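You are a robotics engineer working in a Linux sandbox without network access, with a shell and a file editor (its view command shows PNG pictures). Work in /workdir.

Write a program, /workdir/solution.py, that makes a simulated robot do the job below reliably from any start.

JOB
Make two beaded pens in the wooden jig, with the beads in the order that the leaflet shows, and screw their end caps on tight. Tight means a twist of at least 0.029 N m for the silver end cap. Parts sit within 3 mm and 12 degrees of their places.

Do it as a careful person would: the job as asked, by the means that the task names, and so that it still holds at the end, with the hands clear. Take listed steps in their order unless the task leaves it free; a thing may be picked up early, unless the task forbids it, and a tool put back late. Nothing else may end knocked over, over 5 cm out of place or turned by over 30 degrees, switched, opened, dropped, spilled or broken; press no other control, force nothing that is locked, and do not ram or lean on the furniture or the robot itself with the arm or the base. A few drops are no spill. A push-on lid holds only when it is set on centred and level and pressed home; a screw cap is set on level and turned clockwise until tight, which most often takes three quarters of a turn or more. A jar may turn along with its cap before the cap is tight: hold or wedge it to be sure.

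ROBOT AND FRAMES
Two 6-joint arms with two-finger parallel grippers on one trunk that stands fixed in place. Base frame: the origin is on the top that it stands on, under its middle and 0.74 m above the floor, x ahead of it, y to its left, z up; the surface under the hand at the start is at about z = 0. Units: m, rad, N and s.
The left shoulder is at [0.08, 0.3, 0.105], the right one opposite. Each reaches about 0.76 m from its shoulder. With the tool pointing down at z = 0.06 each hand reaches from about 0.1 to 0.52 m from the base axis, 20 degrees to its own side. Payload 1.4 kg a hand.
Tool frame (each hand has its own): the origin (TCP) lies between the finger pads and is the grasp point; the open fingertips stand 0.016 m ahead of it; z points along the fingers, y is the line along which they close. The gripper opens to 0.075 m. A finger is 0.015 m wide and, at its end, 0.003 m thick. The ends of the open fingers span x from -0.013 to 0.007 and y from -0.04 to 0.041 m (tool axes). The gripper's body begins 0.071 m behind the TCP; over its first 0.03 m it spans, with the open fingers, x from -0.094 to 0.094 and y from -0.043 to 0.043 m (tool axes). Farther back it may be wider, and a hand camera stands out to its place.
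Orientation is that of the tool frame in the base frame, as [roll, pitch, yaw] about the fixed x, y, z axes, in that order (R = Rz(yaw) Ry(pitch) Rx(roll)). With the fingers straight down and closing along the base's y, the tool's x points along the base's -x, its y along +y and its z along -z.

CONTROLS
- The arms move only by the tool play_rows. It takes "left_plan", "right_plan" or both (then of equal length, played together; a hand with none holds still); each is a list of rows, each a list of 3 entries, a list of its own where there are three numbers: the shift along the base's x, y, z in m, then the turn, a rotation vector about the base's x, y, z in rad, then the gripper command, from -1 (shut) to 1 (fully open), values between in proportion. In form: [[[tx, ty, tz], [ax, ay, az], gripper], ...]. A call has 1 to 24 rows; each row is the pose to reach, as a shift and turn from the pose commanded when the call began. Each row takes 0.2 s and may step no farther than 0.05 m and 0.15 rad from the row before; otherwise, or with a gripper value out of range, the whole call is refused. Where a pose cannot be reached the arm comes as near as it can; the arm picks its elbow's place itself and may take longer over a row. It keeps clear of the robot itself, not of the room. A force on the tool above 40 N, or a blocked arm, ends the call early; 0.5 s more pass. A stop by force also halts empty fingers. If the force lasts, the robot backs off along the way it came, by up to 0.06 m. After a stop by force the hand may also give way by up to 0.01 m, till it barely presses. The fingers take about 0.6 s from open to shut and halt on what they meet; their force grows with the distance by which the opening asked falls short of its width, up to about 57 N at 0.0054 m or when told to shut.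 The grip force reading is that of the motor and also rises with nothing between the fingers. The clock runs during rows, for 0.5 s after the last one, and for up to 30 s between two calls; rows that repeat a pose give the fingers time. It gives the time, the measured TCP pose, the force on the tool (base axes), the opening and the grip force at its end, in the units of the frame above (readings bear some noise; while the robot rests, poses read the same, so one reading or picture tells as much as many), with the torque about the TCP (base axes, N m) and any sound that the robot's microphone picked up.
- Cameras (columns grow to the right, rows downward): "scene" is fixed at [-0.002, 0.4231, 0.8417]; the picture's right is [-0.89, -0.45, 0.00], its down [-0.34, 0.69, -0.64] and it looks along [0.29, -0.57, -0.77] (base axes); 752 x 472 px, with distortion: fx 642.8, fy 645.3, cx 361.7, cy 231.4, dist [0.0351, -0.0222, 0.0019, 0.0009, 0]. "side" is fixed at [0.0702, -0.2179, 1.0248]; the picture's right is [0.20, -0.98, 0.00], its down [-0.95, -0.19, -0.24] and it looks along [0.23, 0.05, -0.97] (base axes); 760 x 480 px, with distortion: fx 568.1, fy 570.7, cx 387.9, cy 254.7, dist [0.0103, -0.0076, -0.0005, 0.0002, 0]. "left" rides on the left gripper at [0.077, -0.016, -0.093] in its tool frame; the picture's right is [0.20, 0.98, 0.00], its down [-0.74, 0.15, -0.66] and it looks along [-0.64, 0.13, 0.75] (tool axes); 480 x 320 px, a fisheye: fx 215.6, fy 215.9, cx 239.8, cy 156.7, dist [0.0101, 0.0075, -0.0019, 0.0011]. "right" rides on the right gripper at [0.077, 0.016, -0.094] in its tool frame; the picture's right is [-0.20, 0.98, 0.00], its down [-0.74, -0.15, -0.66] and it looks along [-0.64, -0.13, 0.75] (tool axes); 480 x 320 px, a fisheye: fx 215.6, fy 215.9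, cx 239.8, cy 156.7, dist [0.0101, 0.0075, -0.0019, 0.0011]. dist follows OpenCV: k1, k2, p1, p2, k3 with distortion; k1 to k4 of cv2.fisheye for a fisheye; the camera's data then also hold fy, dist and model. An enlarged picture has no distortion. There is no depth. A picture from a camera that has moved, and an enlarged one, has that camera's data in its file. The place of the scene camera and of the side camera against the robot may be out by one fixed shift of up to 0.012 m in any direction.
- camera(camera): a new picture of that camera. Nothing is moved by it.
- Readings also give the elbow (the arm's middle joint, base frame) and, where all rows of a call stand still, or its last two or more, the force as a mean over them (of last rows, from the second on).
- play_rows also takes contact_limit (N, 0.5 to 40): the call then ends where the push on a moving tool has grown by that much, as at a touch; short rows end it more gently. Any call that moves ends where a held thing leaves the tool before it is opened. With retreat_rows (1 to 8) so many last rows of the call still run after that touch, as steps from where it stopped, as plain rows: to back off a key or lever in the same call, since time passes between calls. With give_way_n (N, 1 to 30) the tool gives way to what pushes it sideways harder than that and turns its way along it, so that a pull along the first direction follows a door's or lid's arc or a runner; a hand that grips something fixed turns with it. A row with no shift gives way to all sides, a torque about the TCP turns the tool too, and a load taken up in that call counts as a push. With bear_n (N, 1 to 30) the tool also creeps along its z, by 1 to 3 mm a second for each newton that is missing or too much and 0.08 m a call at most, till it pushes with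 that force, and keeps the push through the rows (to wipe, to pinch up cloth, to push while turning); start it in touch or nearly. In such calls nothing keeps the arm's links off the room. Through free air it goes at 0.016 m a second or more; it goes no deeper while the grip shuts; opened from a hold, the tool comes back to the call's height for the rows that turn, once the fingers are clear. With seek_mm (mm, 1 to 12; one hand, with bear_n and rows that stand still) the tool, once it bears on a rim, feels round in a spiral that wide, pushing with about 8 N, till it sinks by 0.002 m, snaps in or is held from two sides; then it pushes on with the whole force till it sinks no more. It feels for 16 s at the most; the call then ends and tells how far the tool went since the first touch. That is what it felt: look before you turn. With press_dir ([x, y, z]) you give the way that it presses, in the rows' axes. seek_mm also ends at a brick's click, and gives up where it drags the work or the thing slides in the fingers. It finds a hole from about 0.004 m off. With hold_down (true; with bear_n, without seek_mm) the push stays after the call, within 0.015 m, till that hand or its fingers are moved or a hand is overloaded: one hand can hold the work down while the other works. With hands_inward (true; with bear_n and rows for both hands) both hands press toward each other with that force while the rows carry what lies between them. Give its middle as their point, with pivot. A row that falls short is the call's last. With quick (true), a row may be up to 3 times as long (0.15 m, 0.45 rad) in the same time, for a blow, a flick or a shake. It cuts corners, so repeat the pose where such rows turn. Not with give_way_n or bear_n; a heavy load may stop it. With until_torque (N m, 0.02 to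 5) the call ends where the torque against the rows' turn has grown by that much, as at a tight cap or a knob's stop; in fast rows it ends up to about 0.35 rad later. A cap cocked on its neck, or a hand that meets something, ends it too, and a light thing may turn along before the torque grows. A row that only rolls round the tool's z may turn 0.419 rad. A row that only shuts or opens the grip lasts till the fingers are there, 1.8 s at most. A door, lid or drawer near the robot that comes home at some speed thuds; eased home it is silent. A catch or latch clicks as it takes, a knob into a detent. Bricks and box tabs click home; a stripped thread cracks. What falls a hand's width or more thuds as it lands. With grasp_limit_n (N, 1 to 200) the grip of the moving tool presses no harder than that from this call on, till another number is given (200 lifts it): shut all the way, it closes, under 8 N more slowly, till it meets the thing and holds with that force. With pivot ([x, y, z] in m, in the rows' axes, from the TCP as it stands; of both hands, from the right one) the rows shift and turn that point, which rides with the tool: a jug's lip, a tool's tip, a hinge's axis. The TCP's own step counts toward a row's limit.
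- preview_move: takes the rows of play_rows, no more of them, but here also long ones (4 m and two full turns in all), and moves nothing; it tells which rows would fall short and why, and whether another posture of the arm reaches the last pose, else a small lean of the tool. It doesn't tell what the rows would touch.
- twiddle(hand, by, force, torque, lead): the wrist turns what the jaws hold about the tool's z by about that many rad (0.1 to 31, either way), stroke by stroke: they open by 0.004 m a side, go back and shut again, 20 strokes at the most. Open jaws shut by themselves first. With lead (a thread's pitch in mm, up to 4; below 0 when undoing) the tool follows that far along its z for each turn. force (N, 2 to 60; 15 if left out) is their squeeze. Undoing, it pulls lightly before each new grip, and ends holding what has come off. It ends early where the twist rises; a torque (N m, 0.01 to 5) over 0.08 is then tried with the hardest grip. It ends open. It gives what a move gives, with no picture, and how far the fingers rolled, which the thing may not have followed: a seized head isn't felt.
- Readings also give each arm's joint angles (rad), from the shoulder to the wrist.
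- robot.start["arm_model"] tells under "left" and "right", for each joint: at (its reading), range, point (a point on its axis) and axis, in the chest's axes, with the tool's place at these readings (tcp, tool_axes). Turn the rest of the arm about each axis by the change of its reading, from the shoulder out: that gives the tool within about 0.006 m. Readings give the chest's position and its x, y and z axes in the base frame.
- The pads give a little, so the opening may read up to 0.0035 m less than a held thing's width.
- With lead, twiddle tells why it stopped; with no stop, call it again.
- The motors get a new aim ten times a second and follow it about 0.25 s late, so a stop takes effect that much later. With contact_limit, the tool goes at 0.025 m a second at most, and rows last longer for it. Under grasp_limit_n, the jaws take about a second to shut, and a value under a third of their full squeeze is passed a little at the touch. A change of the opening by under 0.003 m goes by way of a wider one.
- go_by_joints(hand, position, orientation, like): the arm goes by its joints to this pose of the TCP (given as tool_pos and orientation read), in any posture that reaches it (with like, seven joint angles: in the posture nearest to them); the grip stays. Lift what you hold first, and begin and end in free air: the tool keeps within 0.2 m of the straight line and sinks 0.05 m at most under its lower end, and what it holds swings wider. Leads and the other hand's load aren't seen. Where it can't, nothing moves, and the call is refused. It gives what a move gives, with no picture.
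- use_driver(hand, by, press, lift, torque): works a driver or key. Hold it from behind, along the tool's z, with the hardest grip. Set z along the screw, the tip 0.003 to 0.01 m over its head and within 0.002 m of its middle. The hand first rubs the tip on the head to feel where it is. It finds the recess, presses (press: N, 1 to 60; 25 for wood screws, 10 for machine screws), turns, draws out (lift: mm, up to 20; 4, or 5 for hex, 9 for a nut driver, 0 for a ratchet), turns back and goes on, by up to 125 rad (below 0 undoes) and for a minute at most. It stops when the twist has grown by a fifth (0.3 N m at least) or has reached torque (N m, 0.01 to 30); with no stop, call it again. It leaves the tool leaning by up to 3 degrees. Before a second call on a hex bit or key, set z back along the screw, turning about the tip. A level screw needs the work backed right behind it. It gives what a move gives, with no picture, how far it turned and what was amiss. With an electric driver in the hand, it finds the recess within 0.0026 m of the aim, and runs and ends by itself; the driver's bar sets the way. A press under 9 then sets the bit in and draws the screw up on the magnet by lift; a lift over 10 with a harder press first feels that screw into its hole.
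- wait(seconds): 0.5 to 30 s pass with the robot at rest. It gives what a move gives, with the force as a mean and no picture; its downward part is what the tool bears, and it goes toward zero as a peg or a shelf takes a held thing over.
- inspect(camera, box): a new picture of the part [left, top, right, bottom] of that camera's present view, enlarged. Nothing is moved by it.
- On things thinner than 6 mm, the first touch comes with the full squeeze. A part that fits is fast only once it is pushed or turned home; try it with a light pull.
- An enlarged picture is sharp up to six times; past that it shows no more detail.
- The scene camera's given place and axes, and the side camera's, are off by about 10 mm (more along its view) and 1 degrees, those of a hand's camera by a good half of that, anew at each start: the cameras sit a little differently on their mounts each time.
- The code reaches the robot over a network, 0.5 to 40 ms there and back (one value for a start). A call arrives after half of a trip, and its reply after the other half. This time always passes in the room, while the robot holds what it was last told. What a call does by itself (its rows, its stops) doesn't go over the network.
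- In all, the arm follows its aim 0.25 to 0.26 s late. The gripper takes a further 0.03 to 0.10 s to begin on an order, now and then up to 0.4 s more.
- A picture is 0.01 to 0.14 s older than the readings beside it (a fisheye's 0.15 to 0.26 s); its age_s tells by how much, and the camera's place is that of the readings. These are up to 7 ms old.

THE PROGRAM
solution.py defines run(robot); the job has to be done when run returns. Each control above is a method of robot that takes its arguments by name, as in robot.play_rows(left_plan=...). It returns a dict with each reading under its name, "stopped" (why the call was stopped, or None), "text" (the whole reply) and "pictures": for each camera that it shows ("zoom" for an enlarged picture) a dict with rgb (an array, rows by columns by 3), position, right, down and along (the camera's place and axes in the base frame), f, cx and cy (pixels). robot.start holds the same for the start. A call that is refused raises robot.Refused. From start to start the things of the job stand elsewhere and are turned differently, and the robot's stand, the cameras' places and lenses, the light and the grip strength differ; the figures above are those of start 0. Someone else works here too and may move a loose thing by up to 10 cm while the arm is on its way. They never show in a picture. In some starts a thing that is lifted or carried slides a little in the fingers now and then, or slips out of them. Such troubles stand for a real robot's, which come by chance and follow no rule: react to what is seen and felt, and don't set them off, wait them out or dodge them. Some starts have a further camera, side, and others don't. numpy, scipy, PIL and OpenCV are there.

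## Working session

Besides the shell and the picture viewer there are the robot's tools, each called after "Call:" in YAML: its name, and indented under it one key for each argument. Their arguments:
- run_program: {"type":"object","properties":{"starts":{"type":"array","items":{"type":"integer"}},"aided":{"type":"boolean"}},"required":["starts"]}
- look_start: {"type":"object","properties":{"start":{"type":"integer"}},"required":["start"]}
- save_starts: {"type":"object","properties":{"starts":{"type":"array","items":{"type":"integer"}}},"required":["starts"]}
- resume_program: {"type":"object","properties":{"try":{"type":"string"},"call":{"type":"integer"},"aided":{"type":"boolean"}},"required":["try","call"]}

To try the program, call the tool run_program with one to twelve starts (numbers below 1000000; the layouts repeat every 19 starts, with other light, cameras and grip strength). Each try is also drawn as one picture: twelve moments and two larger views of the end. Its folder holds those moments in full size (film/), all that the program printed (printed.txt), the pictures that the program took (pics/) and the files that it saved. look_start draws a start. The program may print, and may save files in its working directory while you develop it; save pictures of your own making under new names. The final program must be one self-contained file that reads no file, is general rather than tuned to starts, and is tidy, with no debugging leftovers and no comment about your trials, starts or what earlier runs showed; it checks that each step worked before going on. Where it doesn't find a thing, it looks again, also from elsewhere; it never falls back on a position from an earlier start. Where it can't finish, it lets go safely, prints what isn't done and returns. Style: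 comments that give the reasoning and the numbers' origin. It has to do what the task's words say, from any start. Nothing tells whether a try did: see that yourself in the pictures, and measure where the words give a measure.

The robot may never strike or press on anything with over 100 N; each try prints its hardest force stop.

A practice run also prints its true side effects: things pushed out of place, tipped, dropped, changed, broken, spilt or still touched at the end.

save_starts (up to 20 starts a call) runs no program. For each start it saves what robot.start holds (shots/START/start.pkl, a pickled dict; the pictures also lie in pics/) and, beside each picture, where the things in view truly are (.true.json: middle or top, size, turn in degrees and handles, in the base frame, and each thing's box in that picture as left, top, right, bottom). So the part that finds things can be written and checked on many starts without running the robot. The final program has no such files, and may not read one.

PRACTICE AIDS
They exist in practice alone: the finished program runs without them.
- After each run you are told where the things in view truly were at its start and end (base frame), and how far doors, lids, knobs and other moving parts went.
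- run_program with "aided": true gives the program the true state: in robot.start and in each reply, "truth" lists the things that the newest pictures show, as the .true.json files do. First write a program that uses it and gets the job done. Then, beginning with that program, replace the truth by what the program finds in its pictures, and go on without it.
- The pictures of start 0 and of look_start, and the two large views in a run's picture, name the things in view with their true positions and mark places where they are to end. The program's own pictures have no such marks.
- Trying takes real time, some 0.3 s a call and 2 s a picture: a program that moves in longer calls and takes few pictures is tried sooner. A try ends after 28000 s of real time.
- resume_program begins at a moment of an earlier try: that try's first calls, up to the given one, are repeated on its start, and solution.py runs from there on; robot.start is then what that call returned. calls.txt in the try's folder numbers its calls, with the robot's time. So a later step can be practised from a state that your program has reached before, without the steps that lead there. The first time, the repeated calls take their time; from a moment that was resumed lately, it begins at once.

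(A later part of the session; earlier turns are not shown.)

```bash
cd /workdir; cat src/e_scene.py src/f_space.py
```

```text
# ---------------------------------------------------------------- the map of the table

CELL = 2 * MM
TABLE = np.dstack(np.meshgrid(np.arange(-0.04, 0.78, CELL), np.arange(-0.62, 0.62, CELL), indexing="ij"))
MIDDLE = TABLE[90:350, 150:530]         # where a jig and a rack can stand within reach of the hands
JIG_SIZE, JIG_PITCH = np.array([150, 50, 43]) * MM, 80 * MM
RACK_SIZE, RACK_PITCH = np.array([130, 60, 40]) * MM, 72 * MM
LEAFLET_SIZE = np.array([420, 193, 265]) * MM
LAYERS = ("bare", "board", "dark", "brown", "white", PURPLE, YELLOW, PINK)


def layers(view):
    """What each pixel of a wide picture may show, in the order of LAYERS."""
    tint = view.tint()
    red, blue, light = np.moveaxis(tint, -1, 0)
    table = bare(tint)
    return np.dstack([table, table & (red < -0.18), np.clip(-light - 0.5, 0, 1), (red - blue > -0.1) & (light > -1.3),
                      (like(tint, GREY, 0.08) > 0.5) & (light > -0.5)]
                     + [np.clip(share_of(tint, kind.colour), 0, 1) for kind in LAYERS[5:]]).astype(np.float32)


def at_height(xy, height):
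    return np.concatenate([xy, np.broadcast_to(np.asarray(height)[..., None], xy.shape[:-1] + (1,))], -1)


def overhead(views, xy, heights, screens=()):
    """Wide pictures laid over one another on level planes. What lies in a plane comes out sharp.

    Screens are the points of big things: pixels that show them tell nothing of what lies behind.
    """
    sums = np.zeros((len(heights),) + xy.shape[:2] + (len(LAYERS) + 1,), np.float32)
    for view in views:
        clear = view.arm.clear.copy()
        for points in screens:
            points = points[unit(points - view.eye) @ view.axes[:, 2] > 0]
            if len(points):
                cv2.fillConvexPoly(clear, hull(view.project(points)).astype(int), 0)
        image = np.dstack([layers(view), np.ones_like(clear)]) * clear[..., None]
        for total, height in zip(sums, heights):
            points = at_height(xy, height)
            pixels = view.project(points)
            total += view.sample(image, pixels) * (view.holds(pixels) / norm(points - view.eye) ** 3)[..., None]
    return [dict(zip(LAYERS, np.moveaxis(total[..., :-1] / (total[..., -1:] + 1e-6), -1, 0)), seen=total[..., -1] > 1)
            for total in sums]


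def around(layer, inner, outer):
    """The mean of a layer between two radii about each cell."""
    reach = int(outer / CELL)
    radius = np.hypot(*np.mgrid[-reach:reach + 1, -reach:reach + 1]) * CELL
    kernel = ((radius >= inner) & (radius <= outer)).astype(np.float32)
    return cv2.filter2D(layer.astype(np.float32), -1, kernel / kernel.sum())


def near(xy, clouds, distance):
    """The cells that lie within a distance of the clouds' footprints."""
    return np.isfinite(cKDTree(np.concatenate(clouds)[:, :2]).query(xy, distance_upper_bound=distance)[0])


def peaks(score, xy, least):
    """Scores and places of the highest points of a map, the best first."""
    tops = (score == ndimage.maximum_filter(score, 11)) & (score > least)
    order = np.argsort(-score[tops])
    return list(zip(score[tops][order], xy[tops][order]))


def best_pair(spots, pitch):
    pairs = [(min(a[0], b[0]), sorted([a[1], b[1]], key=lambda p: p[1]))
             for a, b in itertools.combinations(spots[:12], 2) if abs(norm(a[1] - b[1]) - pitch) < 7 * MM]
    return max(pairs, key=lambda pair: pair[0])[1] if pairs else []


def find_holes(views):
    """The jig's holes: two dark spots in brown wood."""
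    top, = overhead(views, MIDDLE, [JIG_SIZE[2]])
    score = around(top["dark"], 0, 4.5 * MM) - around(top["dark"], 9 * MM, 16 * MM)
    return best_pair(peaks(score * around(top["brown"], 9 * MM, 16 * MM) ** 2, MIDDLE, 0.2), JIG_PITCH)


def find_barrels(views):
    """Upright black barrels: dark at all heights, with a white rack or the jig under them."""
    top, *above = overhead(views, MIDDLE, [RACK_SIZE[2], 0.05, 0.068, 0.085])
    dark = np.min([layer["dark"] for layer in above], 0)
    score = around(dark, 0, 4.5 * MM) - around(dark, 12 * MM, 20 * MM)
    return peaks(score * (around(top["white"], 12 * MM, 24 * MM) > 0.3), MIDDLE, 0.3)


def find_parts(low, high, jig, blocks):
    """Likely places of each kind, the likeliest first, from the maps for parts on the table and on boards."""
    on_board = around(low["board"], 16 * MM, 24 * MM) > 0.45
    # The job's parts are laid out about the jig; farther off lie those of other jobs. Blocks have dull edges.
    likely = np.clip(2.2 - 3.4 * norm(TABLE - jig[:2]), 0.3, 1) * np.where(near(TABLE, blocks, 12 * MM), 0.6, 1)
    found = {}
    for kind in BEADS + (CAP,):
        scores = []
        for maps in (low, high):
            odd = (1 - maps["bare"]) * maps["seen"]
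            dull = odd * np.clip(1 - 2 * np.max([maps[k] for k in LAYERS[5:]], 0), 0, 1)
            layer = maps[kind] if kind.colour else np.minimum(dull, 2.5 * maps["dark"]) if kind is DAISY else dull
            rim = kind.radius + 2 * MM, kind.radius + 7 * MM
            score = around(layer, 0, 0.75 * kind.radius) - 2 * around(layer, *rim)
            if not kind.colour:
                # Much that is grey or black is a piece of something bigger.
                bulk = ndimage.grey_opening(odd, 4)
                score -= 0.25 * cv2.dilate(bulk, (np.abs(np.hypot(*np.mgrid[-9:10, -9:10]) - 8.5) < 1).astype(np.uint8))
            scores.append(score * (around(maps["bare"], *rim) > 0.4))
        found[kind] = [spot for _, spot in peaks(np.where(on_board, scores[1], scores[0]) * likely, TABLE, 0.12)]
    return found


def block(foot, yaw, size, step=4 * MM, ridge=False):
    """Points over the faces of a box that stands on the table, or of a tent with a ridge along its length."""
    x, y, z = np.meshgrid(*[np.linspace(-1, 1, int(length / step) + 2) for length in size])
    shell = np.max([np.abs(x), np.abs(y), z], 0) == 1
    x, y, z = x[shell], y[shell], (z[shell] + 1) / 2
    return level(foot) + (np.c_[x / 2, y / 2 * (1 - ridge * z), z] * size) @ turn(UP * yaw).T


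def find_leaflet(views, jig):
    """The leaflet's points. Its foot is a straight edge of known length behind the jig, with table before it."""
    xy = TABLE[::2, ::2]
    table = overhead(views, xy, [0.0])[0]["bare"]
    middle = int(LEAFLET_SIZE[0] / 4 / CELL) + 10
    kernel = np.zeros((2 * middle + 1,) * 2, np.float32)
    kernel[middle - 4:middle, 10:-10], kernel[middle:middle + 4, 10:-10] = 1, -1
    kernel[middle:middle + 15, 5:10] = kernel[middle:middle + 15, -10:-5] = 1
    kernel[middle:middle + 15, 10:15] = kernel[middle:middle + 15, -15:-10] = -1
    behind = (np.abs(xy[..., 0] - jig[0] - 0.17) < 0.13) & (np.abs(xy[..., 1] - jig[1]) < 0.35)
    tried = []
    for degrees in range(-30, 31):
        turned = cv2.warpAffine(kernel, cv2.getRotationMatrix2D((middle, middle), degrees, 1), kernel.shape)
        score = cv2.filter2D(table, -1, turned, borderType=cv2.BORDER_CONSTANT) * behind
        tried.append((score.max(), np.radians(degrees), *xy.reshape(-1, 2)[score.argmax()]))
    _, yaw, x, y = max(tried)
    return block([x, y, 0] + heading(yaw) * LEAFLET_SIZE[1] / 2, yaw + np.pi / 2, LEAFLET_SIZE, 8 * MM, ridge=True)


def find_clutter(views, low, known, screens):
    """Points on all else that stands on the table. A column ends where the table is seen through it."""
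    xy, heights = TABLE[::2, ::2], np.r_[0.008:0.05:0.008, 0.06:0.13:0.015]
    points = [at_height(xy[ndimage.binary_opening(low["board"][::2, ::2] > 0.5)], BOARD_TOP)]
    solid = ndimage.binary_opening(low["seen"] & (low["bare"] < 0.25), np.ones((3, 3)))[::2, ::2] & ~near(xy, known, 15 * MM)
    depth = ndimage.distance_transform_edt(solid) * 2 * CELL
    for height, maps in zip(heights, overhead(views, xy, heights, screens)):
        # With no table behind it to tell its height, a thing is taken to be twice as high as it is wide.
        layer = solid & (maps["bare"] < 0.25) & (ndimage.maximum_filter(depth, 9) > height / 4)
        points.append(at_height(xy[solid & ~ndimage.binary_erosion(layer)], height))
        solid = layer
    walls = ndimage.binary_opening(solid, np.ones((15, 15)), border_value=1) & (xy[..., 0] > 0.45)
    points += [at_height(xy[walls & ~ndimage.binary_erosion(walls)], height) for height in np.r_[0.13:0.3:0.015]]
    return np.concatenate(points + [at_height(xy[solid], heights[-1])])


# ---------------------------------------------------------------- keeping clear

# Balls that fill the hand: x, y, z and radius in the tool's axes; a finger's y counts outward from its pad.
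FINGER_BALLS = np.array([(4, 1.5, 13, 3), (-2, 1.5, 13, 3), (3, 3, 4, 4.5), (-8, 2.5, 5, 4), (1, 5, -8, 7),
                         (-15, 3, -5, 6), (-3, 8, -23, 12), (-26, 6, -22, 11), (-8, 18, -45, 21), (-45, 8, -46, 16),
                         (-80, 10, -60, 16)]) * MM
HAND_BALLS = np.array([(-14, 24, -84, 28), (-14, -24, -84, 28), (-76, 24, -84, 28), (-76, -24, -84, 28),
                       (-44, 0, -115, 40), (-44, 0, -150, 40), (20, 8, -128, 17), (50, 12, -118, 17),
                       (80, 16, -97, 24)]) * MM
# Balls along the links: the shares of the shoulder, the elbow and the wrist's first two joints in each centre.
LINK_BALLS = np.array([(0.4, 0.6, 0, 0, 0.05), (0, 1, 0, 0, 0.075), (0, 0.75, 0.25, 0, 0.07), (0, 0.5, 0.5, 0, 0.06),
                       (0, 0.25, 0.75, 0, 0.055), (0, 0, 1, 0, 0.05), (0, 0, 0.5, 0.5, 0.048), (0, 0, 0, 1, 0.048)])
TRUNK = np.concatenate([ring(0.055 if z < 0.1 else 0.03, z, 24) for z in np.arange(0.01, 0.7, 0.012)])
FOOT_BALLS, FOOT = np.array([(0, 0.03, 0.04), (0, -0.03, 0.04)]), 0.08       # a hand is kept so far from its own arm's foot
APART = 0.024       # the robot stops an arm this far from the other one
TUCKED = np.array([0, -0.5, 1.8, 1.4, 1.57, 0])     # the hand high and near its own shoulder


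def balls(arm, q, width=None):
    """The balls that fill an arm and its load: centres for a stack of postures, and radii."""
    p, R, places, _ = arm.model.forward(arm.true(np.reshape(q, (-1, 6))))
    width = max(arm.width, (arm.jaws + 1) / 2 * OPEN) if width is None else width
    own = [np.c_[on_finger(FINGER_BALLS[:, :3], side, width), FINGER_BALLS[:, 3]] for side in (-1, 1)]
    own.append(HAND_BALLS * [1, np.sign(arm.lens[1]), 1, 1])
    own = np.concatenate(own + ([arm.grip.balls()] if arm.grip else []))
    return (np.concatenate([p[:, None] + own[:, :3] @ R.swapaxes(1, 2), LINK_BALLS[:, :4] @ places[:, 1:5]], 1),
            np.r_[own[:, 3], LINK_BALLS[:, 4]])


def gaps_between(centres, others, radii):
    """How far each centre is from the nearest of some balls."""
    squares = (centres ** 2).sum(-1)[..., None] - 2 * centres @ others.T + (others ** 2).sum(-1)
    return (np.sqrt(np.maximum(squares, 0)) - radii).min(-1)


class Space:
    """What the arms have to keep clear of, as clouds of points, and the ways round it."""

    def __init__(self, rig):
        self.rig = rig
        self.fixed = cKDTree(TRUNK)
        self.things = []        # loose things, each with its points()

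    def gaps(self, centres, spare=()):
        loose = [thing.points() for thing in self.things if thing not in spare]
        trees = [self.fixed] + ([cKDTree(np.concatenate(loose))] if loose else [])
        return np.min([centres[..., 2]] + [tree.query(centres, distance_upper_bound=0.12)[0] for tree in trees], 0)

    def room(self, arm, q, width=None, spare=(), beside=None, wish=8 * MM):
        """For a stack of postures, the least gap and a cost that grows as gaps fall short of the wish.

        `beside` is the other arm's posture. Big balls wish for more, as the arm's errors grow with the lever.
        """
        centres, radii = balls(arm, q, width)
        gaps = self.gaps(centres, spare)
        hand = slice(-len(LINK_BALLS))
        gaps[:, hand] = np.minimum(gaps[:, hand], gaps_between(centres[:, hand], arm.chain.base + FOOT_BALLS, FOOT))
        if beside is not None:
            others, sizes = balls(self.rig.other(arm), beside)
            gaps = np.minimum(gaps, gaps_between(centres, others[0], sizes + APART))
        gaps -= radii
        return gaps.min(1), (np.maximum(1 - gaps / np.maximum(wish, np.minimum(radii, 25 * MM)), 0) ** 2).sum(1)

    def route(self, arm, goal):
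        """Postures on the way to the goal: the cheapest chain of straight joint moves over some high places."""
        ends = np.array([arm.q, goal])
        beside = self.rig.other(arm).q
        allowed = min(4 * MM, self.room(arm, ends, beside=beside)[0].min() - 2 * MM)

        def rate(legs):
            paths = [np.linspace(a, b, 3 + int(np.abs(b - a) @ [0.5, 0.5, 0.4, 0.3, 0.2, 0.12] / 0.025)) for a, b in legs]
            gap, cost = self.room(arm, np.concatenate(paths), beside=beside, wish=30 * MM)
            cuts = np.cumsum([0] + [len(path) for path in paths[:-1]])
            return np.minimum.reduceat(gap, cuts), np.add.reduceat(1 + cost, cuts)

        if rate([ends])[0][0] > 25 * MM:
            return [goal]
        nodes = list(ends) + [np.r_[swing, TUCKED[1:]] for swing in (arm.q[0], goal[0], 0.0)]
        for q in ends:
            p, R = arm.pose(q)
            inward = unit(level(arm.chain.base - p))
            offsets = np.array([0.05 * UP, 0.13 * UP, 0.22 * UP, 0.1 * UP + 0.08 * inward, 0.2 * UP + 0.14 * inward,
                                -0.08 * R[:, 2]])
            nodes += list(arm.postures(p + offsets, [R] * len(offsets), q)[0])
        pairs = list(itertools.combinations(range(len(nodes)), 2))
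        gap, cost = rate([(nodes[i], nodes[j]) for i, j in pairs])
        table = np.zeros((len(nodes),) * 2)
        table[tuple(np.transpose(pairs))] = cost * (gap > allowed)
        length, previous = shortest_path(table, directed=False, indices=1, return_predecessors=True)
        if np.isinf(length[0]):
            return None
        chain = [previous[0]]
        while chain[-1] != 1:
            chain.append(previous[chain[-1]])
        return [nodes[i] for i in chain]

    def travel(self, arm, goal, *beyond, others_yield=True):
        """Take the arm to a posture from which it can go on to those beyond. If need be the other arm makes way."""
        other = self.rig.other(arm)
        for attempt in range(3):
            (centres, radii), (others, sizes) = balls(arm, np.array([goal, *beyond])), balls(other, other.q)
            free = not others_yield or (gaps_between(centres, others[0], sizes) - radii).min() > APART + 8 * MM
            way = self.route(arm, goal) if free else None
            if way is not None and arm.may(way + list(beyond)):
                # A pause at each corner keeps the lagging arm from cutting it.
                if not arm.follow([q for q in way[:-1] for _ in range(2)] + way[-1:]):
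                    return
            elif others_yield:
                self.travel(other, TUCKED, others_yield=False)
                others_yield = False
            elif np.abs(arm.q - TUCKED).max() > 0.1 and goal is not TUCKED and attempt < 2:
                self.travel(arm, TUCKED, others_yield=False)
        arm.barred.append(goal)
        raise Trouble(f"the {arm.side} arm finds no free way")
```

```bash
cd /workdir; cat src/g_things.py src/h_survey.py
```

```text
# ---------------------------------------------------------------- the things of the job

class Pen:
    """A blank, by its point and its axes (x toward a corner of the barrel), and the parts on its rod."""

    def __init__(self, point, yaw):
        self.point, self.axes = point, turn(UP * yaw)
        self.parts, self.tight = [], False

    def along(self, length):
        return self.point + self.axes[:, 2] * length

    def filled(self):
        """How far from the point the free length of the rod begins."""
        return BARREL_TOP + sum(kind.height for kind in self.parts)

    def points(self):
        rings = [ring(BARREL if z < BARREL_TOP else DAISY.radius if z < self.filled() + 2 * MM else 3 * MM, z, 8)
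                 for z in np.arange(0, max(PEN_LENGTH, self.filled()) + 2 * MM, 4 * MM)]
        return self.point + np.concatenate(rings) @ self.axes.T


class Rack:
    def __init__(self, middle, yaw):
        self.yaw, self.cloud = yaw, block(middle, yaw, RACK_SIZE)

    def points(self):
        return self.cloud


class Grip:
    """A thing in a hand: its lowest point and its axes, both in the tool's axes."""

    def __init__(self, arm, kind, point, axes, fit=True):
        p, R = arm.pose()
        self.arm, self.kind, self.point, self.axes = arm, kind, R.T @ (point - p), R.T @ axes
        self.width = arm.width
        self.fit = fit      # whether it can go to its place as it is held

    def place(self):
        p, R = self.arm.pose()
        return p + R @ self.point, R @ self.axes

    def seen_at(self, point):
        p, R = self.arm.pose()
        self.point = R.T @ (point - p)

    def balls(self):
        rows = [(self.kind.height / 2, self.kind.radius)] if self.kind else \
            [(z, BARREL if z < BARREL_TOP else 4 * MM) for z in np.arange(6 * MM, PEN_LENGTH, 12 * MM)]
        return np.array([[*(self.point + self.axes[:, 2] * z), radius] for z, radius in rows])

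    def covers(self, view):
        """What the fingers hide of it: from the side the near one does, their own camera looks between them."""
        p, R = self.arm.pose()
        side = (view.eye - p) @ R[:, 1]
        return finger_covers(view, p, R, self.arm.width, [np.sign(side)] * int(abs(side) > self.arm.width / 2))


def barrel_outline(view, point, axes, low, high, ends=(False, False)):
    return shaft_outline(view, *(point + ring(BARREL, z, 6) @ axes.T for z in (low, high)), ends)


def rod_outline(view, top, axis, length, tip=True):
    axes = frame_about(axis)
    return shaft_outline(view, *(top + ring(ROD, z, 24) @ axes.T for z in (-length, 0)), (False, tip))


def pad_point(attitudes, height, radius=0.0):
    """The point between the pads that lies at this height when the fingertips, shut on a radius, touch the table."""
    x, y, z = np.moveaxis(-attitudes[..., 2, :], -1, 0)
    overhang = np.maximum(6 * MM * x, -5.5 * MM * x) + np.abs(y) * (radius + 2.5 * MM)
    depth = (height - overhang) / z
    # Less than 3 mm of the tips would hardly hold, so there the point moves toward their lower corner.
    aside = np.clip(np.maximum(3 * MM - depth, 0) * z * x / (x * x + 0.01), -4 * MM, 4 * MM)
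    return np.stack([MM + aside, 0 * x, 15.5 * MM - depth - aside * x / z], -1)


def hole_outline(view, centre, yaw):
    return trace(hull(view.project(centre + ring(HOLE, 0, 6) @ turn(UP * yaw).T)), step=2.0)


def pixels_for(view, point, length):
    return view.focal[0] * length / norm(point - view.eye)


def range_by_size(view, outline_at, guess, reach, grow, **options):
    """Place a thing from one picture: its direction by its outline's shift, its distance by the outline's size."""
    for reach, grow in ((pixels_for(view, guess, reach), grow), (5, 0.04)):
        fit = view.edges.fit(outline_at(guess), view.project(guess), reach, grow, **options)
        guess = view.eye + view.ray(fit.pixel) * norm(guess - view.eye) / fit.scale
    return guess, fit.share


def likely_axis(views, kind, centre):
    """The axis of a part, from which of its ways of lying explains the most edges in the pictures."""
    leans = (60, 90, 105, 180) if kind is CAP else (50, 70, 90)
    axes = [UP] + [turn(heading(yaw) * np.radians(lean)) @ UP
                   for lean in leans for yaw in np.arange(1 if lean == 180 else 24) * np.pi / 12]
    scores = np.zeros(len(axes))
    for view in views:
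        fit = view.edges.fit(trace(hull(view.project(centre + kind.body))), view.project(centre),
                             pixels_for(view, centre, 6 * MM), 0.06)
        seen = view.eye + view.ray(fit.pixel) * norm(centre - view.eye)
        for i, axis in enumerate(axes):
            outline = part_outline(view, kind, seen, axis)
            share = view.edges.fit(outline, fit.pixel, pixels_for(view, centre, 2 * MM), 0.04).share
            scores[i] += len(outline) * (share - 0.25) / pixels_for(view, centre, 1)
    log("axis", scores[0] / scores[1:].max(), axes[scores[1:].argmax() + 1])
    scores[0] *= 1.12       # most parts stand, and of so many wrong outlines one fits well by chance
    return axes[scores.argmax()]


def has_colour(view, kind, centre):
    """Whether the middle of a part shows the colour of its kind."""
    spots = np.concatenate([ring(r * kind.radius, 0, 24) for r in (0.25, 0.5, 0.7)]) @ view.axes.T
    tint = view.sample(view.tint(), view.project(centre + spots))
    if kind.colour:
        return np.median(share_of(tint, kind.colour)) > 0.55
    gaudy = max(np.median(share_of(tint, other.colour)) for other in BEADS if other.colour)
    return gaudy < 0.55 and (np.mean(tint[:, 2] < -1.0) > 0.4) == (kind is DAISY)


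class Track:
    """A point of a thing, followed through the pictures of both hands.

    The two cameras disagree by some millimetres, but alike for two things that are close together,
    so the gap between two tracked points is true to a fraction of a millimetre.
    """

    def __init__(self, outline, rise=0.2, **options):
        self.outline, self.options, self.rise = outline, options, rise
        self.strays, self.fits = {}, []

    def find(self, views, guess, reach):
        """Across each view the outline tells the place far better than along the upright, which counts by `rise`."""
        rows, rays, self.fits = [], [], []
        for view in views:
            expected = guess + self.strays.get(view.arm, 0)
            self.fits.append(view.edges.fit(self.outline(view, expected), view.project(expected),
                                            pixels_for(view, guess, reach), **self.options))
            rays.append(view.ray(self.fits[-1].pixel))
            across = unit(np.cross(rays[-1], UP))
            rows += [(normal, normal @ view.eye) for normal in (across, self.rise * np.cross(across, rays[-1]))]
        point = np.linalg.lstsq(*map(np.array, zip(*rows)), rcond=None)[0]
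        for view, ray in zip(views, rays):
            self.strays[view.arm] = view.eye + ray * (ray @ (point - view.eye)) - point
        return point

    @property
    def share(self):
        return min(fit.share for fit in self.fits)

    def axis(self, views, point, axis):
        """The thing's long axis, from how its outline had to be turned in each view."""
        normals = []
        for view, fit in zip(views, self.fits):
            run = np.diff(view.project([point, point + 0.02 * axis]), axis=0)[0] @ [1, 1j] * np.exp(1j * fit.turn)
            normals.append(np.cross(view.ray(fit.pixel), view.ray(fit.pixel + [run.real, run.imag])))
        found = unit(np.cross(*normals))
        return found * np.sign(found @ axis)


# ---------------------------------------------------------------- the survey

# High postures that sweep the table between the arms, with the wrist rolled both ways to calibrate it.
SURVEY = np.array([(0, -0.45, 1.9, 1.48, 1.57, 0), (0.05, -0.25, 1.7, 1.48, 1.57, 1.0), (0, -0.05, 1.5, 1.47, 1.57, 0),
                   (0.25, 0, 1.47, 1.48, 1.6, -1.4), (0.3, 0.05, 1.2, 1.45, 1.57, 0), (0.75, 0.15, 1.3, 1.48, 1.85, 1.4),
                   (0.85, 0.1, 1.32, 1.45, 1.57, 0), (0.7, 0.1, 1.37, 1.48, 1.5, -1.6),
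                   (1.2, -0.45, 1.9, 1.48, 1.57, -0.3), (0.6, -0.3, 1.75, 1.48, 1.57, 0)])
SWEEP = list(zip(SURVEY, SURVEY[[9, 8, 7, 6, 5, 4, 3, 2, 1, 0]]))       # one arm is out while the other is in


class Scene:
    """Where everything is, as far as the hand cameras have seen it."""

    def __init__(self, rig):
        self.rig, self.space, self.calibration = rig, Space(rig), Calibration(rig)
        self.holes, self.yaw = [], None     # the jig's two holes, and the heading of its long side
        self.pens = [None, None]            # what stands in them
        self.rack, self.blanks, self.parts = None, [], []
        self.rejected = []                  # parts that a near look did not bear out
        self.boards = None

    def update(self):
        self.space.things = [thing for thing in [self.rack] + self.blanks + self.parts + self.pens if thing]

    def pens_at(self, point):
        return [pen for pen in self.pens if pen and norm(level(pen.point - point)) < 0.02]

    def first_survey(self):
        """Sweep the table, calibrate the arms by the coloured beads and the fingertips, and map it."""
        rig, arms = self.rig, self.rig.arms
        rig.play({arm: [np.r_[arm.q[0], SURVEY[2, 1:]]] for arm in arms})
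        for arm in arms:
            arm.anchor()
        fingers = []
        for width, pictures in ((OPEN / 4, [(-1, 1)]), (OPEN, [(-1,), (1,)])):
            for arm in arms:
                arm.set_jaws(width)
            rig.play({arm: [SURVEY[0]] * 3 for arm in arms})
            for arm, sides in itertools.product(arms, pictures):
                p, R = arm.pose()
                view = arm.zoom(p + R @ [0, np.mean(sides) * arm.width / 2, 3 * MM], 0.02)
                fingers += [(view, side) for side in sides]
        views = []
        for postures in SWEEP:
            rig.play({arm: [q] for arm, q in zip(arms, postures)})
            views += [arm.look() for arm in arms]
        for arm in arms:
            own = [view for view in views if view.arm is arm]
            arm.wood = wood_colour(own)
            table = ndimage.binary_opening(np.any([bare(view.tint()) for view in own], 0), np.ones((5, 5)))
            arm.clear = ndimage.binary_erosion(table, np.ones((5, 5))).astype(np.float32)
        self.calibrate(views, fingers)
        holes = find_holes(views)
        if not holes:
            raise Trouble("the jig is not to be seen")
        self.holes, self.yaw = [np.r_[hole, JIG_SIZE[2]] for hole in holes], bearing(holes[1] - holes[0])
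        self.chart(views)

    def calibrate(self, views, fingers):
        """At first the rays to one bead scatter by centimetres, so grouping and fitting take turns, ever stricter."""
        sightings = {kind: bead_sightings(views, kind) for kind in BEADS if kind.colour}
        marks = []
        for radius, slack in ((0.04, 8), (0.015, 3), (0.008, 1), (0.008, 1)):
            fits = [fingertip(view, side, 20 if marks else 170) for view, side in fingers]
            self.calibration.tips = [(on_finger(PAD_CORNER, side, view.width), Sighting(view, view.direction(fit.pixel), 0.001))
                                     for (view, side), fit in zip(fingers, fits) if fit.share > 0.4]
            earlier, marks = marks, [part for kind in sightings for part in gather(kind, sightings[kind], radius)[:2]]
            if len(marks) < 3:
                raise Trouble("too few beads are in sight to calibrate the arms")
            for part in marks * (slack == 1):
                height = min(earlier, key=lambda old: norm(old.centre - part.centre)).centre[2]
                part.floor = BOARD_TOP * (height - part.kind.height / 2 > BOARD_TOP / 2)
            self.calibration.solve(marks, slack)
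            for view in views + [view for view, _ in fingers]:
                view.place()

    def survey_again(self):
        """Sweep the table once more, round what now stands in the jig."""
        views = []
        for arm in self.rig.arms:
            arm.set_jaws(OPEN)
            self.space.travel(self.rig.other(arm), TUCKED)
            for q in SURVEY[::-1]:
                if self.space.room(arm, q, beside=TUCKED)[0][0] > 0.02:
                    self.space.travel(arm, q)
                    views.append(arm.look())
        self.chart(views)

    def chart(self, views):
        """Map all that is loose from a sweep's pictures."""
        jig, pens = np.mean(self.holes, 0), [pen for pen in self.pens if pen]
        leaflet, jig_points = find_leaflet(views, jig), block(jig, self.yaw, JIG_SIZE)
        if len(pens) < 2:
            self.find_blanks(views)
        blocks = [jig_points] + [thing.points() for thing in pens + self.blanks + [self.rack] if thing]
        screens = [leaflet[leaflet[:, 2] > 0.015][::7]] + blocks
        low, high = overhead(views, TABLE, [7 * MM, 17 * MM], screens)
        self.boards = around(low["board"], 12 * MM, 22 * MM) > 0.5
        self.parts = []
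        for kind, spots in find_parts(low, high, jig, blocks).items():
            wanted = 2 - sum(kind in pen.parts for pen in pens)
            if kind.colour:
                spots = [part.centre[:2] for part in gather(kind, bead_sightings(views, kind, pens), 8 * MM)] + spots
            for spot in spots:
                taken = [part.centre for part in self.parts] + [part.centre for part in self.rejected if part.kind is kind]
                if sum(part.kind is kind for part in self.parts) < wanted and all(norm(spot - other[:2]) > 13 * MM for other in taken):
                    self.parts.append(Part(kind, np.r_[spot, self.floor(spot) + kind.height / 2]))
        known = [leaflet] + blocks + [[part.centre] for part in self.parts]
        self.space.fixed = cKDTree(np.concatenate([TRUNK, leaflet, jig_points, find_clutter(views, low, known, screens)]))
        self.update()
        log("chart", *[f"{p.kind.name[:3]}{p.centre[0]*1000:.0f},{p.centre[1]*1000:.0f}" for p in self.parts], *[b.point for b in self.blanks])

    def find_blanks(self, views):
        barrels = find_barrels(views)
        pair = best_pair(barrels, RACK_PITCH)
        if pair:
            self.rack = Rack(np.r_[np.mean(pair, 0), 0], bearing(pair[1] - pair[0]))
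        self.blanks = [Pen(np.r_[spot, SEAT], self.rack.yaw) for spot in pair or [spot for _, spot in barrels[:1]]]

    def floor(self, point):
        cell = np.clip(np.round((point[:2] - TABLE[0, 0]) / CELL).astype(int), 0, np.array(self.boards.shape) - 1)
        return BOARD_TOP * self.boards[tuple(cell)]


def bead_sightings(views, kind, pens=()):
    """The beads of a colour in wide pictures, but for those on the pens."""
    return [Sighting(view, view.direction(pixel), 0.0012) for view in views for pixel in coloured_beads(view, kind)
            if all(norm(view.project(pen.points()) - pixel).min() > 8 for pen in pens)]
```

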